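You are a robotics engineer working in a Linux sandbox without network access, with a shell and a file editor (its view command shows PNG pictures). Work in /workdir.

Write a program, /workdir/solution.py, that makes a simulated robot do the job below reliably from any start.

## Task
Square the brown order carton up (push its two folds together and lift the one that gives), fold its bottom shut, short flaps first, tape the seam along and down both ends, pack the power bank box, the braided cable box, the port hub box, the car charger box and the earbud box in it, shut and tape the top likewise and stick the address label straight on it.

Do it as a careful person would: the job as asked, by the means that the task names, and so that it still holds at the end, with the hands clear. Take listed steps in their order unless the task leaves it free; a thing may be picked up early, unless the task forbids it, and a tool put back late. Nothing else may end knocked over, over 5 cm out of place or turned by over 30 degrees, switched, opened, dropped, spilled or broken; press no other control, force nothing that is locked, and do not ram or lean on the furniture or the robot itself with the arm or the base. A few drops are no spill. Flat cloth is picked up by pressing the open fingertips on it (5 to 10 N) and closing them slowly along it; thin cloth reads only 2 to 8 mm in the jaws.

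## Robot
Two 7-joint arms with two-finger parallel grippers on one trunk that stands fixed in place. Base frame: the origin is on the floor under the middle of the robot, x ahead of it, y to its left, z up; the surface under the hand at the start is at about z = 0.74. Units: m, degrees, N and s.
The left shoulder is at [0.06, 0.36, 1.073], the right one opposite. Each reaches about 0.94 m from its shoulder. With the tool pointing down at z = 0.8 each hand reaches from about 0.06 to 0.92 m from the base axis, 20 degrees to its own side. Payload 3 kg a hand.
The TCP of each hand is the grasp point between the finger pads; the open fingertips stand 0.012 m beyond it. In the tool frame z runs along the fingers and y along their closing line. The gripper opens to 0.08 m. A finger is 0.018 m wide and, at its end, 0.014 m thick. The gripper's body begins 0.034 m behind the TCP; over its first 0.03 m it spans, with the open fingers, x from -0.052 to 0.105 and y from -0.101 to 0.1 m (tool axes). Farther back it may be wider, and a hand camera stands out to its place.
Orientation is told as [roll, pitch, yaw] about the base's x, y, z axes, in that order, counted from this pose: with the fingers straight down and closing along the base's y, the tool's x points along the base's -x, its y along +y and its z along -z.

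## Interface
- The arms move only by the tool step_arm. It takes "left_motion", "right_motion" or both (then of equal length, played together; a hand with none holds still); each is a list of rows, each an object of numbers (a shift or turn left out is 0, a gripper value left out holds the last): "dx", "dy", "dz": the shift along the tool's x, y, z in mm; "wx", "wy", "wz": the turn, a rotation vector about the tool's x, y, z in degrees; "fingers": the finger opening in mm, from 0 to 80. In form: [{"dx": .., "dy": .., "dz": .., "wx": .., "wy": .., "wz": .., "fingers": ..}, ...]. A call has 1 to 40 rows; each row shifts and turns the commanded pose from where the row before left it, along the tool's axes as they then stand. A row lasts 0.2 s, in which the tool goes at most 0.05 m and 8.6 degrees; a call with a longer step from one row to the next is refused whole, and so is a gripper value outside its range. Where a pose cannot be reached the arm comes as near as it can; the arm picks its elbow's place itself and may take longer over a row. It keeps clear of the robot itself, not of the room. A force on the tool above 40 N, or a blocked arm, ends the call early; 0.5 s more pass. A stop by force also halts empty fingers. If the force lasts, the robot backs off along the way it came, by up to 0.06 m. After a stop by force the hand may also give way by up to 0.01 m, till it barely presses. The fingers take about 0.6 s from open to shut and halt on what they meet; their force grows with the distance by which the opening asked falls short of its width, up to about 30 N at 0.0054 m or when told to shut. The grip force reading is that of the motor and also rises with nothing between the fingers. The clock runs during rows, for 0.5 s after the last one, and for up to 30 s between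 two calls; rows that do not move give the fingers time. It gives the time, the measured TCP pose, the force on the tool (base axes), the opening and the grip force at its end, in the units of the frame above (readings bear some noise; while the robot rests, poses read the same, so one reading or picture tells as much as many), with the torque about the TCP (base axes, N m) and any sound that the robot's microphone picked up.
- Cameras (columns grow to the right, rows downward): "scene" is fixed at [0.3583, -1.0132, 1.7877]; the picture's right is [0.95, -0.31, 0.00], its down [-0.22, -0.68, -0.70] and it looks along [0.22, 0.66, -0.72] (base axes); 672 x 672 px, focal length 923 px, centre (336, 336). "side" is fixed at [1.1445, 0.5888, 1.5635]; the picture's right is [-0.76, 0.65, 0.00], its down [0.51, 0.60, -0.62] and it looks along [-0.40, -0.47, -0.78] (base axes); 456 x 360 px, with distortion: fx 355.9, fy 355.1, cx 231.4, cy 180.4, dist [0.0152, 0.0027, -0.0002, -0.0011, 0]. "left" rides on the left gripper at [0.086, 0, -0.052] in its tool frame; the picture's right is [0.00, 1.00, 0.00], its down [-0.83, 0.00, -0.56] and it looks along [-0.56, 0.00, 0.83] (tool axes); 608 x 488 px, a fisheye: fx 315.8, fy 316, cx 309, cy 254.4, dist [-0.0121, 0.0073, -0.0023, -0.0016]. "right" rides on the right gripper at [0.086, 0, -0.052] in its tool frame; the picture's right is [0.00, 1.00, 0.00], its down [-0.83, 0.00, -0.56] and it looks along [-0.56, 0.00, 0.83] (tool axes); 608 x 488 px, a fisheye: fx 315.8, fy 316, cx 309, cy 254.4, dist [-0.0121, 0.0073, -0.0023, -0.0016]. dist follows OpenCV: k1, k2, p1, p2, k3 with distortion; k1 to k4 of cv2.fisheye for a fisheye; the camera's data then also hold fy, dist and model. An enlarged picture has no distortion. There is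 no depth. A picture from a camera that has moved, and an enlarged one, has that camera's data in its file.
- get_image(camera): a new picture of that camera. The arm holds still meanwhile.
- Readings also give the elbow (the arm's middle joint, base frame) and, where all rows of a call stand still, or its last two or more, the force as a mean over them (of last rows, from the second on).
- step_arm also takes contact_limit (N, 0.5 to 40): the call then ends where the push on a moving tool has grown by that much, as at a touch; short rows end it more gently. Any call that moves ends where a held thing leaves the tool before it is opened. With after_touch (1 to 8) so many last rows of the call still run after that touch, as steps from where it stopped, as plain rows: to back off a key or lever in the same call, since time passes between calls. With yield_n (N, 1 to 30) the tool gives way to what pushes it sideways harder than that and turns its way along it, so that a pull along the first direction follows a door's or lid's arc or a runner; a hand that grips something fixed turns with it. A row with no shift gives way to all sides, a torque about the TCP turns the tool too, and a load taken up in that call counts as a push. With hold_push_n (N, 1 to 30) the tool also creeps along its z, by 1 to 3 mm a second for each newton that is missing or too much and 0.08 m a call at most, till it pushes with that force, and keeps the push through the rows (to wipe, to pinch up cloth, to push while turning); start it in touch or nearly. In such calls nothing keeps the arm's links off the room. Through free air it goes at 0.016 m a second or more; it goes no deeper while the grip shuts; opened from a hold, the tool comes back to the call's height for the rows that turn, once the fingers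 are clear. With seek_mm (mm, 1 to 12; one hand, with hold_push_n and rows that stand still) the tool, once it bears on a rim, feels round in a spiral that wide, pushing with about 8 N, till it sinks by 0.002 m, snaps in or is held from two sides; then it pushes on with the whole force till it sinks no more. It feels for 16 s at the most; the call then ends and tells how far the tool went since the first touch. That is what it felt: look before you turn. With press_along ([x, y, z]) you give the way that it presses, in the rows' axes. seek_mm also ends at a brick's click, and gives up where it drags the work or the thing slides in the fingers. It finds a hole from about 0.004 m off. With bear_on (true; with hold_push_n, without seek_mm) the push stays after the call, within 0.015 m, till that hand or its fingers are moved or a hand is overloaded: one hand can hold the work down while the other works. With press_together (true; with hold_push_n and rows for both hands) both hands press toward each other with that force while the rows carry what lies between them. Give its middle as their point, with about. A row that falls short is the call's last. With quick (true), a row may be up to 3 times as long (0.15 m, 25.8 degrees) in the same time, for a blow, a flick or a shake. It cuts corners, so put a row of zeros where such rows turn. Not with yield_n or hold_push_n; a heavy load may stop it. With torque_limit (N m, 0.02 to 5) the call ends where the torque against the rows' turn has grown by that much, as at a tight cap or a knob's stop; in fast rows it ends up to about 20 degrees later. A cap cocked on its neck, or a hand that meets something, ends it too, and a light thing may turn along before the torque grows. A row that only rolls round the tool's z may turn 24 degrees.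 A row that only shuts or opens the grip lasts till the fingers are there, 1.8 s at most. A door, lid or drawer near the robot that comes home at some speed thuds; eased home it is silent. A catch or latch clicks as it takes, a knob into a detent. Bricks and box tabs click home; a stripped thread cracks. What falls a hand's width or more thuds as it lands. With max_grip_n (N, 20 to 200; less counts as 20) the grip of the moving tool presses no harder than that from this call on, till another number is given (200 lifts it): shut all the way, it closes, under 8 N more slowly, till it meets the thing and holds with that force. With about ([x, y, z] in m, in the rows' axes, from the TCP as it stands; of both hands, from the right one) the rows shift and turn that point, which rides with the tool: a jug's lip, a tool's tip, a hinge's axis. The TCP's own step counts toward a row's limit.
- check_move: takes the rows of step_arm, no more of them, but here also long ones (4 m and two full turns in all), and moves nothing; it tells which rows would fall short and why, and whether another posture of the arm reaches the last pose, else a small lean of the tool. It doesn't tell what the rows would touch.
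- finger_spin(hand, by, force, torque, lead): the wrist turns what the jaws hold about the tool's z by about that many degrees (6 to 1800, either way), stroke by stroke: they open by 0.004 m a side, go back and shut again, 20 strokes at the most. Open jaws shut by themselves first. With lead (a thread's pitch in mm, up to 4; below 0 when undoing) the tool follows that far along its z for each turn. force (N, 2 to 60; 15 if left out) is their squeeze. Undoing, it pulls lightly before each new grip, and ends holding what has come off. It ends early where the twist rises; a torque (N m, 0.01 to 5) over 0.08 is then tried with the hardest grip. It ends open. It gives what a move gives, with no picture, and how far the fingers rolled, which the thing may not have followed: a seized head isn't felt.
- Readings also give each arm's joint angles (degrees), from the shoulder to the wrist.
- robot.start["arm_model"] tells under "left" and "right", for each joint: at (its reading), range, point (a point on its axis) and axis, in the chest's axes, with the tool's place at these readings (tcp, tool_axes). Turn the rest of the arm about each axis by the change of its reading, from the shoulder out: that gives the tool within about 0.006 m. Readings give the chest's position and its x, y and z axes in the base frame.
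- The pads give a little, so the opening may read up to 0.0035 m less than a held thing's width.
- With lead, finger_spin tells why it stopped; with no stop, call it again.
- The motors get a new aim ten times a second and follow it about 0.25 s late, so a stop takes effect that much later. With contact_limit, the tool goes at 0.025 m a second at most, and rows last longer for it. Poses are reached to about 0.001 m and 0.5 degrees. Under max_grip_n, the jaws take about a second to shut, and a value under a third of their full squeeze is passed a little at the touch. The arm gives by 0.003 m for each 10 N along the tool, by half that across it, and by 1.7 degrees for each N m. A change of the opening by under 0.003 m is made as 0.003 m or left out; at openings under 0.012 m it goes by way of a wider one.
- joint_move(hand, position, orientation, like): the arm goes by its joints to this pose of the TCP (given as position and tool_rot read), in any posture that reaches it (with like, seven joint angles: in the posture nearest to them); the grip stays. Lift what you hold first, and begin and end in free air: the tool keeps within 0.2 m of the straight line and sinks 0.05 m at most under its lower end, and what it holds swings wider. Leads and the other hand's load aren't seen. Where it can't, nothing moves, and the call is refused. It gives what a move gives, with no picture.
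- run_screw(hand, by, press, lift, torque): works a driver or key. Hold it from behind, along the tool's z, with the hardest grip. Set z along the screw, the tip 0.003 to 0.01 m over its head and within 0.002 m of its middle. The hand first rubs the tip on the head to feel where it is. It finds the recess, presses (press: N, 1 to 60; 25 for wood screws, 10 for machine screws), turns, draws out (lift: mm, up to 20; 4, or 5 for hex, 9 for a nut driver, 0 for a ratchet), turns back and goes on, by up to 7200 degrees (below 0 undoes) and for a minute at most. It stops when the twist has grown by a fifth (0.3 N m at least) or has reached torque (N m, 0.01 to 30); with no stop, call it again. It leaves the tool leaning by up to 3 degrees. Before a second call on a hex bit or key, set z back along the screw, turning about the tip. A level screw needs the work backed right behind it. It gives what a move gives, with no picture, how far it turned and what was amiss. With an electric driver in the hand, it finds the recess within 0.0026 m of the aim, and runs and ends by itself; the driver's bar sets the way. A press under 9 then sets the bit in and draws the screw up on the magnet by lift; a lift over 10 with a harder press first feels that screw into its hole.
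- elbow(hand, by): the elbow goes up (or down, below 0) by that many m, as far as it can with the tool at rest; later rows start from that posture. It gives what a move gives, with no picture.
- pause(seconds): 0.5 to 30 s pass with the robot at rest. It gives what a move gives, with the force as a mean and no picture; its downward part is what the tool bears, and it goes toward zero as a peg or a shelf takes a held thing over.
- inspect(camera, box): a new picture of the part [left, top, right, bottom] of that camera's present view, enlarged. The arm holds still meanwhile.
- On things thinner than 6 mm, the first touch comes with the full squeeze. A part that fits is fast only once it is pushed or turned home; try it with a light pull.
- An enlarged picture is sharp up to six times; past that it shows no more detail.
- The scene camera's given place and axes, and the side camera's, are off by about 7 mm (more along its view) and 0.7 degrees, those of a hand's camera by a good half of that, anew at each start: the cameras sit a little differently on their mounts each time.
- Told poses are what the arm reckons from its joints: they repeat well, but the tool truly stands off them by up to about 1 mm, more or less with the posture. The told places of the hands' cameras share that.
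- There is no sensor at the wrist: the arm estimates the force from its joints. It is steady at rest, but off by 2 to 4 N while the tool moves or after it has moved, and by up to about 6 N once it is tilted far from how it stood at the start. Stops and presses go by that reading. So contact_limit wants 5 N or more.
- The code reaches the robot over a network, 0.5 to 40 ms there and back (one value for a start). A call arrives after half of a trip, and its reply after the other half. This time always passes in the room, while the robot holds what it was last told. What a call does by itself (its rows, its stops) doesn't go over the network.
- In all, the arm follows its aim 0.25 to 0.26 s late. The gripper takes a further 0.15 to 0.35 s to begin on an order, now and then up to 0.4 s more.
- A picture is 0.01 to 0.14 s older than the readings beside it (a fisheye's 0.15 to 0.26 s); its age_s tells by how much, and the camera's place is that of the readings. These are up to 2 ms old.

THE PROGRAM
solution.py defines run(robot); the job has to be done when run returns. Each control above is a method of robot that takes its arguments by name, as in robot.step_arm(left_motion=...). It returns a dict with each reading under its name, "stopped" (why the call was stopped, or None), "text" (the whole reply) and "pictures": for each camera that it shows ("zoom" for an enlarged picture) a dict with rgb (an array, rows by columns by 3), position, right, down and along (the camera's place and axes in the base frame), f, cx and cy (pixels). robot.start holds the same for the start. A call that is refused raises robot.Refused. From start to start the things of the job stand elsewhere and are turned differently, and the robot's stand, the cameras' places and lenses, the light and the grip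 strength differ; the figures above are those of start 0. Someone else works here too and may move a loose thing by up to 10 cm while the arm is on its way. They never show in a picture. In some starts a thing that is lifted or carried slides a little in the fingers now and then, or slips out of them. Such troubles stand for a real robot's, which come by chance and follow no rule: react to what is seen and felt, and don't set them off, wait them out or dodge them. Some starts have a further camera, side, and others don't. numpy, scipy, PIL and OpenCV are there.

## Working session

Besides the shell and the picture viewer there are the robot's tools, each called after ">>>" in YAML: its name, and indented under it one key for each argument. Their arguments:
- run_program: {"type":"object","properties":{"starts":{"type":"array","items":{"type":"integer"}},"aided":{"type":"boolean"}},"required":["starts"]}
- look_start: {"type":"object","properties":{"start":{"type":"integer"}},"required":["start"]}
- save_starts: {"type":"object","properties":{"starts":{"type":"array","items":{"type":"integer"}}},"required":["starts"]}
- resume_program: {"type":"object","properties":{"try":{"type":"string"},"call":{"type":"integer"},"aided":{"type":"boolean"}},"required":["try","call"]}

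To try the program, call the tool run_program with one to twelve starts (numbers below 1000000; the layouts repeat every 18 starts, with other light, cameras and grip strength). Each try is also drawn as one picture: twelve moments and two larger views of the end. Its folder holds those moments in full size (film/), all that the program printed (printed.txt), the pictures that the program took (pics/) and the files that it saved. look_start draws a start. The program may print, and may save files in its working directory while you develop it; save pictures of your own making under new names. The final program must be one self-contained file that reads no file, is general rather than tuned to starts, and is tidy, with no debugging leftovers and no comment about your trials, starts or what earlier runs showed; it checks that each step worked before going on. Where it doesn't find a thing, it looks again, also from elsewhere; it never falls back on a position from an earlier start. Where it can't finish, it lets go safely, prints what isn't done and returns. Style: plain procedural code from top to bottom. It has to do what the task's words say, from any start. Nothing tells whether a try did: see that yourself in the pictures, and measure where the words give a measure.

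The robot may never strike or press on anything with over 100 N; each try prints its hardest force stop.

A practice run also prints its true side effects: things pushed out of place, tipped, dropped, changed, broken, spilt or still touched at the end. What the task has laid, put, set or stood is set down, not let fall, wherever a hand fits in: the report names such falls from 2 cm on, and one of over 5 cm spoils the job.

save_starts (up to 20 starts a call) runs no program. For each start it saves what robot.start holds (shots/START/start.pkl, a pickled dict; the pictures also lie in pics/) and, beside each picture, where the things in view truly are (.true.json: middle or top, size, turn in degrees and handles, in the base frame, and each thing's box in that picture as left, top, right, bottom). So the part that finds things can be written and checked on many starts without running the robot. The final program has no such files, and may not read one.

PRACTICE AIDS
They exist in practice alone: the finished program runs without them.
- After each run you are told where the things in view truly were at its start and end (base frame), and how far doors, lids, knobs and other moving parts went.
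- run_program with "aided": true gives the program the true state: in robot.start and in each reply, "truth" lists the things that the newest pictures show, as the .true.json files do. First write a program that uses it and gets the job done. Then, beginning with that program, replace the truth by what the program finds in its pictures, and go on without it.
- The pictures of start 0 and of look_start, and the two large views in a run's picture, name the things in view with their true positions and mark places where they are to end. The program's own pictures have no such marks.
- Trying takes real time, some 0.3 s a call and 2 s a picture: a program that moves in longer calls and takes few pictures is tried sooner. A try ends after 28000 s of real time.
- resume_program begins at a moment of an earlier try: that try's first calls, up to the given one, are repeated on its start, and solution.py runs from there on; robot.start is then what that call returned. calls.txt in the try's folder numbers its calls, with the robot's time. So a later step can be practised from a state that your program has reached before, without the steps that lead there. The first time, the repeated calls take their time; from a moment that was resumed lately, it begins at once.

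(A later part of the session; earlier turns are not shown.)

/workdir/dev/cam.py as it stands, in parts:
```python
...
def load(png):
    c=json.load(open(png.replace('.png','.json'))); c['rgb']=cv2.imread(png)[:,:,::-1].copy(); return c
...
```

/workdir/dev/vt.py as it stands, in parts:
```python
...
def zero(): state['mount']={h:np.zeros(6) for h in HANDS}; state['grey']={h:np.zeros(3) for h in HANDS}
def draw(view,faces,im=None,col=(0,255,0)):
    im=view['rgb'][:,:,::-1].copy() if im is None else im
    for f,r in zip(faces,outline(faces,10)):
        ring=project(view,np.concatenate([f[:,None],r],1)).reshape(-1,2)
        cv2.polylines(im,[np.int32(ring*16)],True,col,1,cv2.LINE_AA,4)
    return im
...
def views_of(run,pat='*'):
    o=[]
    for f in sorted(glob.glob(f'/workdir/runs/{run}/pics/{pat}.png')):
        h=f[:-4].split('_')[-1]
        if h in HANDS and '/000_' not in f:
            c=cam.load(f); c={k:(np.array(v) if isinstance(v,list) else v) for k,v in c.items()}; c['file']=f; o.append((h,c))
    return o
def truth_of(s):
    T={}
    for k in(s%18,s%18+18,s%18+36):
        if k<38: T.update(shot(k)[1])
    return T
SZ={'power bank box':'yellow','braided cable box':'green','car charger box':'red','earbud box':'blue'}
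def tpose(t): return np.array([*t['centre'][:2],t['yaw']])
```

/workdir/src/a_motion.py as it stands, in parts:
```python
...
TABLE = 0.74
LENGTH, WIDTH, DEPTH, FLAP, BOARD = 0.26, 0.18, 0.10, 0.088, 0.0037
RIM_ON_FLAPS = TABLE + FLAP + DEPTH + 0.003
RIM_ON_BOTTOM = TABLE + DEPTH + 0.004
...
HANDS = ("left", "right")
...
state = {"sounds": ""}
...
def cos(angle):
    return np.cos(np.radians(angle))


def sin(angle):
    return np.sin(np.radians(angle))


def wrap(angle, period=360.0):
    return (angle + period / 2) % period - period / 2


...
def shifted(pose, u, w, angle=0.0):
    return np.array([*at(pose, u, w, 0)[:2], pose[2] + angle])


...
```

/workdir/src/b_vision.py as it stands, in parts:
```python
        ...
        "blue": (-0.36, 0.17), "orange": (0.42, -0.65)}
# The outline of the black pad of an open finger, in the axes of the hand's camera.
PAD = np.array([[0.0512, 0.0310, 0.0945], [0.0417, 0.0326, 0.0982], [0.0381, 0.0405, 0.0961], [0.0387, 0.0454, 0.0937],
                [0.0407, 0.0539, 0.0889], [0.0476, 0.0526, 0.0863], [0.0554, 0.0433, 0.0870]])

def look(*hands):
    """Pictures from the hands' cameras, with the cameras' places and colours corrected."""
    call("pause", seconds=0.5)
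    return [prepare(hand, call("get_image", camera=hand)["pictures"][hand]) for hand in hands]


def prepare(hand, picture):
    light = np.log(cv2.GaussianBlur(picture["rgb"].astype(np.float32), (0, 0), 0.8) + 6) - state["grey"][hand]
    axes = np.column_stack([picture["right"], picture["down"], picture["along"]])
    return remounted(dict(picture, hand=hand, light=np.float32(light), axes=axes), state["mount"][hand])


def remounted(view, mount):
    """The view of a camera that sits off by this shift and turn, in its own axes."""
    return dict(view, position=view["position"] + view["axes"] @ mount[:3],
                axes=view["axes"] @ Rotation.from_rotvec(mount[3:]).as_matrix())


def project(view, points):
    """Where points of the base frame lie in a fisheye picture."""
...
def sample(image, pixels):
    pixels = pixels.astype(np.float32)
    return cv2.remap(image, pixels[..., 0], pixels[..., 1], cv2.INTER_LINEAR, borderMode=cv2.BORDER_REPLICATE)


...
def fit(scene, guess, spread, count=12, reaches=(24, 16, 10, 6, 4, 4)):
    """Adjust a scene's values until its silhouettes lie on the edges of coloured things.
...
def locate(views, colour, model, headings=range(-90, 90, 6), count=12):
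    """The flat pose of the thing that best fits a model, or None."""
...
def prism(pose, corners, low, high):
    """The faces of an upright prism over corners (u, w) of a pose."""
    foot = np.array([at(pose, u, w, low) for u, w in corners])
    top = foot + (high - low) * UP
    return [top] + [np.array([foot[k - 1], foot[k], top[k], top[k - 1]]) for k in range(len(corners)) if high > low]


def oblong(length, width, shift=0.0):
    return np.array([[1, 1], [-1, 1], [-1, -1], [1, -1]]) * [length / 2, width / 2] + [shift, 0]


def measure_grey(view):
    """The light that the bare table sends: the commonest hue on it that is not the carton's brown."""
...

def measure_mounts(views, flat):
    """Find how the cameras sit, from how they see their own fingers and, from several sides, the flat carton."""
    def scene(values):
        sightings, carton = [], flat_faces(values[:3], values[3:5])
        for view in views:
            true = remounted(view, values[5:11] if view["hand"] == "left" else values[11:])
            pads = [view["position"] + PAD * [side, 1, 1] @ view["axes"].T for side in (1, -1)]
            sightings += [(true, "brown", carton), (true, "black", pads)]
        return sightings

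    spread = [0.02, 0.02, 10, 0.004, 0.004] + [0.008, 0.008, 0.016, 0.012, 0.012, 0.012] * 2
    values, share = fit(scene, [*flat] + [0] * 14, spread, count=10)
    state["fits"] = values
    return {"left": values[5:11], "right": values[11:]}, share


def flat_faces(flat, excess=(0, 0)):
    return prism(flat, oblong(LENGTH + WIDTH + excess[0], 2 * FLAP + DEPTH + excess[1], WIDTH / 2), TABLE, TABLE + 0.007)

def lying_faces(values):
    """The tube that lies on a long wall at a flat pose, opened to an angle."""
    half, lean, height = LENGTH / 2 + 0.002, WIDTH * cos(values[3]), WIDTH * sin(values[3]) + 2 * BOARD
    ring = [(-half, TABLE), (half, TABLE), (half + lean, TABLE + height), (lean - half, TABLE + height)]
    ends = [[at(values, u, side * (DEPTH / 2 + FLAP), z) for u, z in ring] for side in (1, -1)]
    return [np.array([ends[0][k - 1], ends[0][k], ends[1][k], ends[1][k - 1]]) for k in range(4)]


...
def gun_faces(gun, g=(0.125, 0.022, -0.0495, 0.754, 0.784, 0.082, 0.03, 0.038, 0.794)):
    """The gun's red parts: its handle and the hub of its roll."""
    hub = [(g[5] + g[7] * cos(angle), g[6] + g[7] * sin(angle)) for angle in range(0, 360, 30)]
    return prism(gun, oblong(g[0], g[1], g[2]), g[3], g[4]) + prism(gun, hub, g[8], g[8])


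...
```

```bash
cd /workdir; cat dev/vt.py; cat dev/vt1.py; cat dev/vt2.py; cat dev/vt3.py; cat dev/vt4.py; cat dev/shots.py dev/mk.sh dev/lg.sh dev/last.sh dev/mont.py; ls runs | tail -8; ls runs/082_start0/pics
```

```text
import sys; sys.path.insert(0,'/workdir/dev')
exec(open('/workdir/src/a_motion.py').read()+open('/workdir/src/b_vision.py').read())
from shots import *; import cam
np.set_printoptions(precision=4,suppress=True,linewidth=200)
def zero(): state['mount']={h:np.zeros(6) for h in HANDS}; state['grey']={h:np.zeros(3) for h in HANDS}
def draw(view,faces,im=None,col=(0,255,0)):
    im=view['rgb'][:,:,::-1].copy() if im is None else im
    for f,r in zip(faces,outline(faces,10)):
        ring=project(view,np.concatenate([f[:,None],r],1)).reshape(-1,2)
        cv2.polylines(im,[np.int32(ring*16)],True,col,1,cv2.LINE_AA,4)
    return im
import glob
def views_of(run,pat='*'):
    o=[]
    for f in sorted(glob.glob(f'/workdir/runs/{run}/pics/{pat}.png')):
        h=f[:-4].split('_')[-1]
        if h in HANDS and '/000_' not in f:
            c=cam.load(f); c={k:(np.array(v) if isinstance(v,list) else v) for k,v in c.items()}; c['file']=f; o.append((h,c))
    return o
def truth_of(s):
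    T={}
    for k in(s%18,s%18+18,s%18+36):
        if k<38: T.update(shot(k)[1])
    return T
SZ={'power bank box':'yellow','braided cable box':'green','car charger box':'red','earbud box':'blue'}
def tpose(t): return np.array([*t['centre'][:2],t['yaw']])
exec(open('/workdir/dev/vt.py').read())
import time
M=[];H={}; ims=[]
SZ={'power bank box':'yellow','braided cable box':'green','car charger box':'red','earbud box':'blue','port hub box':'white'}
for s in range(38):
    d,T=shot(s)
    for h in HANDS:
        zero(); v=prepare(h,d['pictures'][h]); state['grey'][h]=measure_grey(v); v=prepare(h,d['pictures'][h])
        t0=time.time(); m,sh=measure_mount(v); M.append([*m*1000,sh,time.time()-t0])
        if sh<.8: print(s,h,M[-1])
        for n in list(SZ)+['brown order carton','red tape gun']:
            if n not in T: continue
            t=T[n]; g=np.random.uniform(-.4,.4,(300,2))*t['size'][:2]
            P=np.array([at([*t['centre'][:2],t['yaw']],*x,t['foot_top_z'][1]) for x in g])
            if 'gun' in n: P=np.array([at([*t['centre'][:2],t['yaw']],.038+.045*cos(a),.012+.045*sin(a),.795) for a in range(0,360,3)])
            uv=project(v,P)
            if not (in_view(v,uv).all() and uv[:,1].max()<335): continue
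            L=sample(v['light'].astype(np.float32),uv[None])[0]; H.setdefault(n,[]).append(np.median(np.c_[L[:,::2]-L[:,1:2],L[:,1]],0))
            if 'gun' in n:
                uv=project(v,np.array([at([*t['centre'][:2],t['yaw']],.038+.02*cos(a),.012+.02*sin(a),.795) for a in range(0,360,3)]))
                L=sample(v['light'].astype(np.float32),uv[None])[0]; H.setdefault('gunred',[]).append(np.median(np.c_[L[:,::2]-L[:,1:2],L[:,1]],0))
M=np.array(M); k=M[:,3]>.7; print(k.sum(),M[k].mean(0),M[k].std(0),np.linalg.norm(M[k,:3]-M[k,:3].mean(0),axis=1).round(1))
np.set_printoptions(precision=2)
for n,v in H.items(): v=np.array(v); print(n,len(v),np.percentile(v,5,0),np.median(v,0),np.percentile(v,95,0))
exec(open('/workdir/dev/vt.py').read())
SZ={'power bank box':'yellow','braided cable box':'green','car charger box':'red','earbud box':'blue'}
np.set_printoptions(precision=2)
ims=[]; rows=[]
for s in range(38):
    d,T=shot(s)
    for h in HANDS:
        zero(); v=prepare(h,d['pictures'][h]); state['grey'][h]=measure_grey(v); v=prepare(h,d['pictures'][h])
        m,sh=measure_mount(v)
        if len(ims)<8 and s in(0,3,4,10):
            im=draw(v,[v["position"] + (PAD * [side, 1, 1] - m) @ v["axes"].T for side in (1, -1)])
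            ims.append(cv2.resize(np.hstack([im[310:440,110:220],im[310:440,400:510]]),None,fx=2,fy=2,interpolation=cv2.INTER_CUBIC))
        if sh<.62: continue
        # true camera by fitting known things
        def faces():
            F={}
            for n,c in SZ.items():
                if n in T: t=T[n]; F[c]=prism([*t['centre'][:2],t['yaw']],oblong(*t['size'][:2]),TABLE,TABLE+t['size'][2])
            t=T['brown order carton']; F['brown']=prism([*t['centre'][:2],t['yaw']],oblong(.44,.278,.09),TABLE,TABLE+.007)
            return F
        F=faces()
        if not all(in_view(v,project(v,F[c][0])).all() for c in('red','blue','yellow','green') if c in F) or len(F)<5: continue
        x=np.zeros(6)
        for reach in(14,8,5,3,3):
            def V(x): w=dict(v); w['position']=v['position']+v['axes']@x[:3]/1000; w['axes']=v['axes']@Rotation.from_rotvec(np.radians(x[3:])).as_matrix(); return w
            mk={c:find_edges(V(x),likeness(v,c),F[c],20 if c=='brown' else 8,reach) for c in F}
            P={c:np.concatenate(outline(F[c],20 if c=='brown' else 8)).reshape(-1,3) for c in F}
            x=least_squares(lambda x:np.concatenate([((project(V(x),P[c][k])-e)*n).sum(1)[f] for c,(k,n,e,f) in mk.items()]+[x[3:]*4]),x,loss='cauchy',f_scale=reach/4).x
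        rows.append([*m*1000,*x]); print(s,h,m*1000,x,sh.round(2))
rows=np.array(rows); D=rows[:,:3]-rows[:,3:6]; print('diff',D.mean(0),D.std(0),'raw',rows[:,3:].mean(0),rows[:,3:].std(0))
cv2.imwrite('v/a.png',np.vstack([np.hstack(ims[:4]),np.hstack(ims[4:])]))
exec(open('/workdir/dev/vt.py').read())
names=['power bank box','braided cable box','port hub box','car charger box','earbud box']
for s in range(12):
    T={}
    for k in(s,s+18,s+36):
        if k<38: T.update(shot(k)[1])
    P={n:(np.array([*T[n]['centre'][:2],wrap(T[n]['yaw'],180)]),T[n]['size']) for n in names if n in T}
    o=f'{s:2d} '
    for i,n in enumerate(names):
        if n not in P: continue
        p,sz=P[n]; cl=[]
        for side in(1,-1):
            c=.06
            for m in names[i+1:]:
                if m not in P: continue
                for d in np.arange(0,.06,.001):
                    if any((np.abs(local(P[m][0],at(p,u,side*(sz[1]/2+d),0))[:2])<np.array(P[m][1][:2])/2).all() for u in(-.012,0,.012)): c=min(c,d); break
            cl.append(int(c*1000))
        o+=f"{n[:3]}({p[0]:.2f},{p[1]:.2f},{p[2]:3.0f}){cl if min(cl)<40 else ''} "
    f=T.get('label feeder'); print(o,'feed',f and (f['centre'][:2],f['yaw']+90))
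exec(open('/workdir/dev/vt.py').read())
np.set_printoptions(precision=2); import pickle
out={}
for s in(0,3,6,10):
    T=truth_of(s); raw=views_of(f'082_start{s}'); zero()
    for h,c in raw[:2]: state['grey'][h]=measure_grey(prepare(h,c))
    V=[prepare(h,c) for h,c in raw]
    def scene(x):
        S=[]; C=flat_faces(tpose(T['brown order carton'])+x[12:15],x[15:17])
        B={c:prism(tpose(T[n]),oblong(*T[n]['size'][:2]),TABLE,TABLE+T[n]['size'][2]) for n,c in SZ.items()}
        Lb=label_faces(tpose(T['address label'])+[0,0,90])
        for v in V:
            t=remounted(v,x[:6] if v['hand']=='left' else x[6:12]); S.append((t,'brown',C))
            if v['hand']=='left': S+=[(t,c,f) for c,f in B.items()]
            else: S.append((t,'white',Lb))
        return S
    x,sh=fit(scene,np.zeros(17),[.01,.01,.02,.02,.02,.02]*2+[.004,.004,1,.01,.01],count=8,reaches=(16,8,4,3))
    print(s,round(sh,2),x[:3]*1000,np.degrees(x[3:6]),x[6:9]*1000,np.degrees(x[9:12]),x[12:]*[1000,1000,1,1000,1000]); out[s]=(x,dict(state['grey']))
pickle.dump(out,open('/workdir/dev/mounts.pkl','wb'))
import pickle,json,glob,numpy as np
def shot(s):
    d=pickle.load(open(f'/workdir/shots/{s}/start.pkl','rb')); T={}
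    for f in glob.glob(f'/workdir/shots/{s}/pics/*.true.json'):
        t=json.load(open(f)); t=t['things'] if isinstance(t,dict) else t
        T.update({x['name']:x for x in t})
    return d,T
cd /workdir; cat src/*.py dev/tail.py dev/e1.py > solution.py; python3 -m pyflakes solution.py 2>/dev/null | grep -v 'imported but\|redefinition'; python3 -c "import ast;ast.parse(open('solution.py').read())"
sh /workdir/dev/last.sh | sed 's/ I=.*y-\?[0-9.]*//; s/[bflr]B=90 \?//g; s/lW=88//; s/  */ /g' | cut -c1-${1:-260}
R=$(ls -d /workdir/runs/* | tail -1)
if [ "$1" = p ]; then shift; N=${1:-6}; python3 /workdir/dev/mont.py /workdir/v/a.png ${2:-3} ${3:-500} $(ls $R/pics/*.png | grep -v /000_ | tail -$N); else cat $R/log.txt; fi
import sys
from PIL import Image, ImageDraw
# usage: mont.py out cols width files...
out,cols,w=sys.argv[1],int(sys.argv[2]),int(sys.argv[3]); fs=sys.argv[4:]
ims=[Image.open(f).convert('RGB') for f in fs]
ims=[i.resize((w,int(i.height*w/i.width)),Image.LANCZOS) for i in ims]
h=max(i.height for i in ims); rows=(len(ims)+cols-1)//cols
M=Image.new('RGB',(w*cols,h*rows))
for k,(i,f) in enumerate(zip(ims,fs)):
    ImageDraw.Draw(i).text((3,3),f.split('/')[-1],fill=(255,255,0)); M.paste(i,((k%cols)*w,(k//cols)*h))
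M.save(out)
077_start11
078_start11
079_start11
080_start11
082_start0
082_start10
082_start3
082_start6
000_left.json
000_left.png
000_right.json
000_right.png
000_scene.json
000_scene.png
000_side.json
000_side.png
003_left.json
003_left.png
004_right.json
004_right.png
008_left.json
008_left.png
009_right.json
009_right.png
013_left.json
013_left.png
014_right.json
014_right.png
017_left.json
017_left.png
018_right.json
018_right.png
026_right.json
026_right.png
030_right.json
030_right.png
034_right.json
034_right.png
037_right.json
037_right.png
```

```bash
cd /workdir && cat > dev/vt5.py <<'EOF'
exec(open('/workdir/dev/vt.py').read())
np.set_printoptions(precision=2); import pickle
M=pickle.load(open('/workdir/dev/mounts.pkl','rb'))
ims=[];VV=[]
for s in(0,3,6,10):
    x,grey=M[s]; state['grey']=grey; print(s,x[:3]*1000,np.degrees(x[3:6]),x[6:9]*1000,np.degrees(x[9:12]))
    state['mount']={h:np.zeros(6) for h in HANDS}
    raw=views_of(f'082_start{s}')
    for h,c in raw[:8]:
        v=prepare(h,c); t=remounted(v,x[:6] if h=='left' else x[6:12]); VV.append((v,t))
    for v,t in VV[-8:-6]:
        im=draw(t,[v["position"] + (PAD * [side, 1, 1]) @ v["axes"].T for side in (1, -1)])
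        ims.append(cv2.resize(np.hstack([im[310:440,110:220],im[310:440,400:510]]),None,fx=2,fy=2,interpolation=cv2.INTER_CUBIC))
cv2.imwrite('v/a.png',np.vstack([np.hstack(ims[:4]),np.hstack(ims[4:])]))
EOF
python3 dev/vt5.py
```

```text
0 [  0.48   7.29 -10.11] [-0.02  0.18 -0.11] [-1.36  5.16  9.93] [ 0.09 -0.28 -0.07]
3 [-2.49  0.13 -7.86] [ 0.61 -0.05 -0.42] [-1.02 -1.01 -4.86] [ 0.61  0.79 -0.19]
6 [0.06 2.63 9.06] [0.1  0.49 0.24] [0.55 3.85 6.68] [ 0.73 -0.14 -0.35]
10 [ 0.42  1.36 -0.78] [ 0.09 -0.41 -0.3 ] [-0.64  2.38  6.2 ] [-0.1   0.71 -0.49]
```

View /workdir/v/a.png

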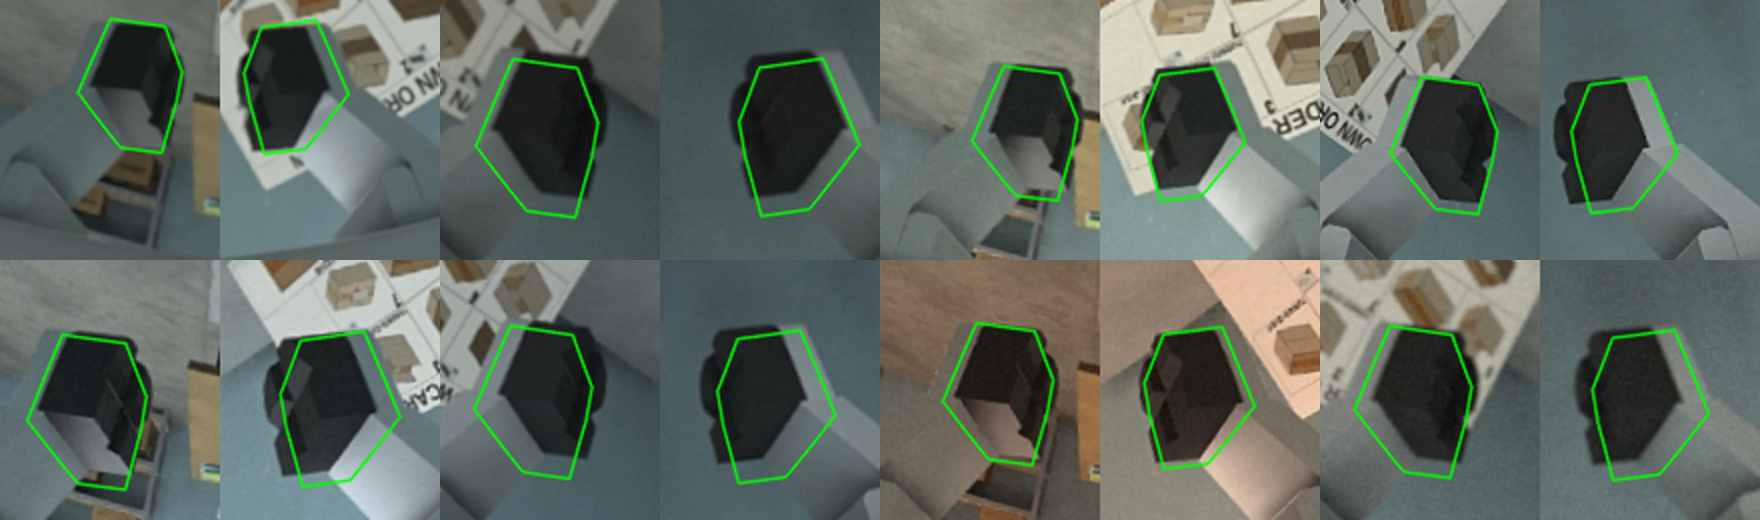

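```bash
cd /workdir && python3 - <<'EOF'
import re
s=open('src/b_vision.py').read()
a=s.index('# The outline of the black pad'); b=s.index('\n\n\ndef look(')
s=s[:a].rstrip('\n')+s[b:]
a=s.index('def measure_mounts'); b=s.index('def lying_faces')
s=s[:a]+'''def measure_mounts(views, flat):
    """Find how the cameras sit on the hands, from how they see the flat carton from several sides."""
    def scene(values):
        carton, mounts = flat_faces(values[:3], values[3:5]), {"left": values[5:11], "right": values[11:]}
        return [(remounted(view, mounts[view["hand"]]), "brown", carton) for view in views]

    spread = [0.02, 0.02, 10, 0.001, 0.001] + [0.004, 0.004, 0.008, 0.008, 0.008, 0.008] * 2
    values, share = fit(scene, [*flat] + [0] * 14, spread, count=16)
    state["fits"] = values
    return {"left": values[5:11], "right": values[11:]}, share


def flat_faces(flat, excess=(0, 0)):
    return prism(flat, oblong(FLAT_LENGTH + excess[0], TUBE + excess[1], WIDTH / 2), TABLE, TABLE + 0.007)


'''+s[b:]
s=s.replace("side * (DEPTH / 2 + FLAP), z)","side * TUBE / 2, z)")
open('src/b_vision.py','w').write(s)
s=open('src/a_motion.py').read()
s=s.replace("RIM_ON_FLAPS =","FLAT_LENGTH, TUBE = 0.435, 0.281  # the outline of the carton while it lies flat\nRIM_ON_FLAPS =",1)
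open('src/a_motion.py','w').write(s)
EOF
cat > dev/vt6.py <<'EOF'
exec(open('/workdir/dev/vt.py').read())
np.set_printoptions(precision=2); import pickle,time
M=pickle.load(open('/workdir/dev/mounts.pkl','rb'))
ims=[]
for s in(0,3,6,10):
    T=truth_of(s); raw=views_of(f'082_start{s}'); zero()
    for h,c in raw[:2]: state['grey'][h]=measure_grey(prepare(h,c))
    V=[prepare(h,c) for h,c in raw[:8]]
    t0=time.time(); flat=locate(V[:2],'brown',flat_faces,range(-130,-49,5)); t1=time.time(); print(s,'flat',state['fits'],round(t1-t0,2))
    m,sh=measure_mounts(V,flat); x=state['fits']; t2=time.time()
    tf=tpose(T['brown order carton'])
    print('  err',(x[:3]-tf)*[1000,1000,1],x[3:5]*1000,round(sh,2),round(t2-t1,2))
    for h,k in zip(HANDS,(0,6)): print('  ',h,m[h][:3]*1000,np.degrees(m[h][3:]),'| vs',M[s][0][k:k+3]*1000,np.degrees(M[s][0][k+3:k+6]))
    state['mount']=m; V=[prepare(h,c) for h,c in raw]
    for n,c in list(SZ.items())+[('port hub box','white')]:
        sz=T[n]['size']; t0=time.time()
        p=locate(V[:2],c,lambda b:prism(b,oblong(*sz[:2]),TABLE,TABLE+sz[2]))
        e=None if p is None else (p-tpose(T[n]))*[1000,1000,1]
        if e is not None: e[2]=wrap(e[2],180)
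        print('    ',n,e,[round(f[1],2) for f in state['fits']],round(time.time()-t0,2))
    for vs in (V[:2],V[8:9],V[10:11]):
        p=locate(vs,'white',label_faces); e=None if p is None else (p-tpose(T['address label'])-[0,0,90])*[1000,1000,1]
        if e is not None: e[2]=wrap(e[2],180)
        print('     label',e,[round(f[1],2) for f in state['fits']])
    g=shifted(tpose(T['red tape gun']),-.0442,-.0172)
    for v in V[8:12]:
        ims.append(cv2.resize(draw(v,gun_faces(g)),None,fx=.75,fy=.75))
    pickle.dump((m,dict(state['grey'])),open(f'/workdir/dev/m{s}.pkl','wb'))
cv2.imwrite('v/a.png',np.vstack([np.hstack(ims[k:k+4]) for k in(0,4)]))
EOF
python3 dev/vt6.py
```

```text
0 flat [(array([  0.67,   0.09, -82.11]), np.float64(0.6505102040816326)), (array([  0.66,   0.12, -81.7 ]), np.float64(0.4643734643734644)), (array([  0.68,   0.06, -81.56]), np.float64(0.38190954773869346)), (array([  0.67,   0.09, -82.17]), np.float64(0.6750629722921915))] 0.39
  err [-0.04 -0.64  0.1 ] [-2.31  0.31] 0.81 1.01
   left [-1.77  7.77 -5.7 ] [ 0.34  0.53 -0.32] | vs [  0.48   7.29 -10.11] [-0.02  0.18 -0.11]
   right [-3.1   2.03 10.33] [-0.38 -0.   -0.44] | vs [-1.36  5.16  9.93] [ 0.09 -0.28 -0.07]
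     power bank box [-2.79  1.2   0.17] [np.float64(1.0), np.float64(0.43), np.float64(0.42)] 0.29
     braided cable box [-2.37  2.    0.53] [np.float64(0.93), np.float64(0.25), np.float64(0.3)] 0.29
     car charger box [-2.3  -1.12  1.16] [np.float64(0.86), np.float64(0.36)] 0.22
     earbud box [-1.77 -0.72 -1.96] [np.float64(0.94)] 0.16
     port hub box [  34.96 -258.55   27.9 ] [np.float64(0.59), np.float64(0.67), np.float64(0.36), np.float64(0.47)] 0.51
     label [2.52 4.33 0.28] [np.float64(0.68), np.float64(0.38), np.float64(0.26), np.float64(0.5)]
     label [-0.4  -0.12  0.14] [np.float64(1.0), np.float64(0.48), np.float64(0.48), np.float64(0.32)]
     label [ 1.17 -0.51  0.09] [np.float64(1.0), np.float64(0.4), np.float64(0.38), np.float64(0.57)]
3 flat [(array([  0.7 ,   0.09, -87.23]), np.float64(0.7018970189701897)), (array([  0.7 ,   0.04, -87.45]), np.float64(0.493368700265252)), (array([  0.7 ,   0.13, -87.42]), np.float64(0.44559585492227977)), (array([  0.7 ,   0.09, -87.25]), np.float64(0.6824146981627297))] 0.36
  err [ 0.03 -2.49 -0.78] [0.47 0.45] 0.76 1.04
   left [-2.69  3.94 -2.79] [ 1.45 -0.14  0.41] | vs [-2.49  0.13 -7.86] [ 0.61 -0.05 -0.42]
   right [ 3.79 -5.6  -7.69] [0.05 0.2  0.45] | vs [-1.02 -1.01 -4.86] [ 0.61  0.79 -0.19]
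     power bank box [ 2.78 -1.86 -1.7 ] [np.float64(0.99), np.float64(0.42), np.float64(0.42)] 0.27
     braided cable box [ 5.27 -1.7  -0.64] [np.float64(0.99), np.float64(0.38), np.float64(0.99)] 0.28
     car charger box [ 3.48 -1.37  2.08] [np.float64(0.95), np.float64(0.32)] 0.22
     earbud box [ 2.17 -0.32 -1.77] [np.float64(0.97)] 0.15
     port hub box [  39.37 -280.79   11.41] [np.float64(0.54), np.float64(0.68), np.float64(0.36), np.float64(0.28)] 0.5
     label None [np.float64(0.35), np.float64(0.56), np.float64(0.28), np.float64(0.34)]
     label [-2.9  -5.18 -0.3 ] [np.float64(1.0), np.float64(0.42), np.float64(0.68), np.float64(0.19)]
     label [-2.99 -4.45 -0.21] [np.float64(1.0), np.float64(0.44), np.float64(0.33), np.float64(0.52)]
6 flat [(array([  0.69,   0.07, -85.48]), np.float64(0.6421052631578947)), (array([  0.69,   0.12, -85.36]), np.float64(0.34545454545454546)), (array([  0.7 ,   0.01, -85.53]), np.float64(0.32914572864321606)), (array([  0.68,   0.19, -84.64]), np.float64(0.39847715736040606))] 0.37
  err [ 0.37 -1.12  0.1 ] [3.11 2.64] 0.77 0.87
   left [-0.87  1.13  8.57] [ 0.08  0.78 -0.37] | vs [0.06 2.63 9.06] [0.1  0.49 0.24]
   right [-0.5   0.21 -0.03] [ 0.05  0.06 -0.71] | vs [0.55 3.85 6.68] [ 0.73 -0.14 -0.35]
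     power bank box [-1.33  3.02  0.63] [np.float64(0.99), np.float64(0.43), np.float64(0.47)] 0.3
     braided cable box [-3.43  3.4   0.21] [np.float64(0.99), np.float64(0.86), np.float64(0.99)] 0.29
     car charger box [-2.99  1.74  1.64] [np.float64(0.91), np.float64(0.36)] 0.22
     earbud box [-2.18  0.55 -0.84] [np.float64(0.98)] 0.17
     port hub box [ 3.35 -1.71  1.47] [np.float64(0.39), np.float64(0.73), np.float64(0.45), np.float64(0.48)] 0.46
     label [ 3.74 -1.76  1.33] [np.float64(0.74), np.float64(0.33), np.float64(0.33), np.float64(0.2)]
     label [ 2.39 -1.41  0.97] [np.float64(0.79), np.float64(0.38), np.float64(0.52), np.float64(0.33)]
     label [ 1.47 -2.2   1.15] [np.float64(0.75), np.float64(0.38), np.float64(0.3), np.float64(0.5)]
10 flat [(array([  0.69,   0.06, -97.24]), np.float64(0.7297979797979798)), (array([  0.7 ,   0.09, -97.82]), np.float64(0.42377260981912146)), (array([  0.69,   0.  , -98.19]), np.float64(0.4619289340101523)), (array([  0.69,   0.07, -97.92]), np.float64(0.7167487684729064))] 0.35
  err [ 0.4  -2.78  0.26] [2.6  2.89] 0.75 0.96
   left [ 1.5  -0.92  1.88] [ 0.09 -0.4  -0.41] | vs [ 0.42  1.36 -0.78] [ 0.09 -0.41 -0.3 ]
   right [ 0.9  -1.46  0.94] [-0.78  0.46  0.01] | vs [-0.64  2.38  6.2 ] [-0.1   0.71 -0.49]
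     power bank box [ 0.85  0.83 -0.46] [np.float64(0.98), np.float64(0.41), np.float64(0.37)] 0.33
     braided cable box [-0.63  0.06 -0.46] [np.float64(0.93), np.float64(0.38), np.float64(0.93), np.float64(0.46)] 0.4
     car charger box [-0.02 -0.41 -0.83] [np.float64(0.37), np.float64(0.98), np.float64(0.45)] 0.3
     earbud box [-0.16  0.61 -0.23] [np.float64(0.97)] 0.18
     port hub box [ -56.14 -402.85  -13.89] [np.float64(0.44), np.float64(0.54), np.float64(0.47), np.float64(0.71)] 0.51
     label [-194.98  -23.18   23.38] [np.float64(0.74), np.float64(0.75), np.float64(0.6), np.float64(0.32)]
     label [-0.15 -4.59 -0.55] [np.float64(0.81), np.float64(0.48), np.float64(0.47), np.float64(0.4)]
     label [-1.08 -4.5  -0.41] [np.float64(0.75), np.float64(0.4), np.float64(0.42), np.float64(0.48)]
```

View /workdir/v/a.png

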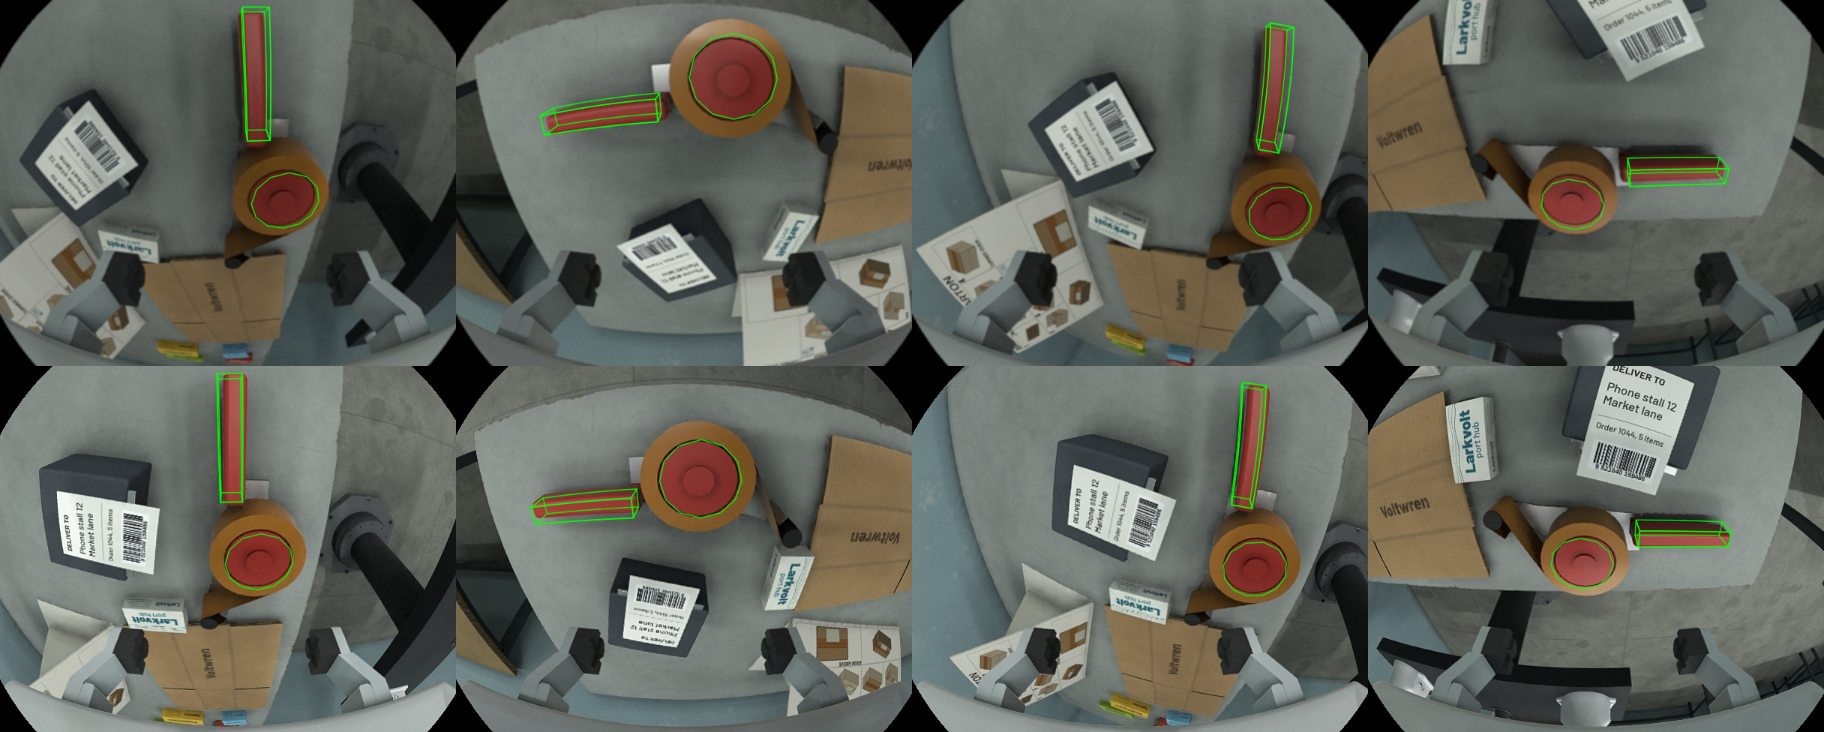

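```bash
cd /workdir && cat > dev/vt7.py <<'EOF'
exec(open('/workdir/dev/vt.py').read())
np.set_printoptions(precision=2); import pickle,time
M=pickle.load(open('/workdir/dev/mounts.pkl','rb'))
ims=[]
for s in(3,10):
    T=truth_of(s); raw=views_of(f'082_start{s}'); x,state['grey']=M[s]; state['mount']={'left':x[:6],'right':x[6:12]}
    V=[prepare(h,c) for h,c in raw[:8]]; tf=tpose(T['brown order carton'])
    for v in V[2:6]:
        # rectified on z=.745
        u,w=np.meshgrid(np.arange(-.16,.34,.00055),np.arange(.17,-.17,-.00055))
        P=np.stack([tf[0]+u*cos(tf[2])-w*sin(tf[2]),tf[1]+u*sin(tf[2])+w*cos(tf[2]),u*0+.746],-1)
        im=sample(v['rgb'],project(v,P))[:,:,::-1].copy()
        c=(oblong(FLAT_LENGTH,TUBE,.09)-[-.16,.17])/[.00055,-.00055]
        cv2.polylines(im,[np.int32(c)],True,(0,255,0),1); ims.append(im)
cv2.imwrite('v/a.png',np.vstack([np.hstack(ims[k:k+2]) for k in(0,2)]))
EOF
python3 dev/vt7.py
```

```text
(no output)
```

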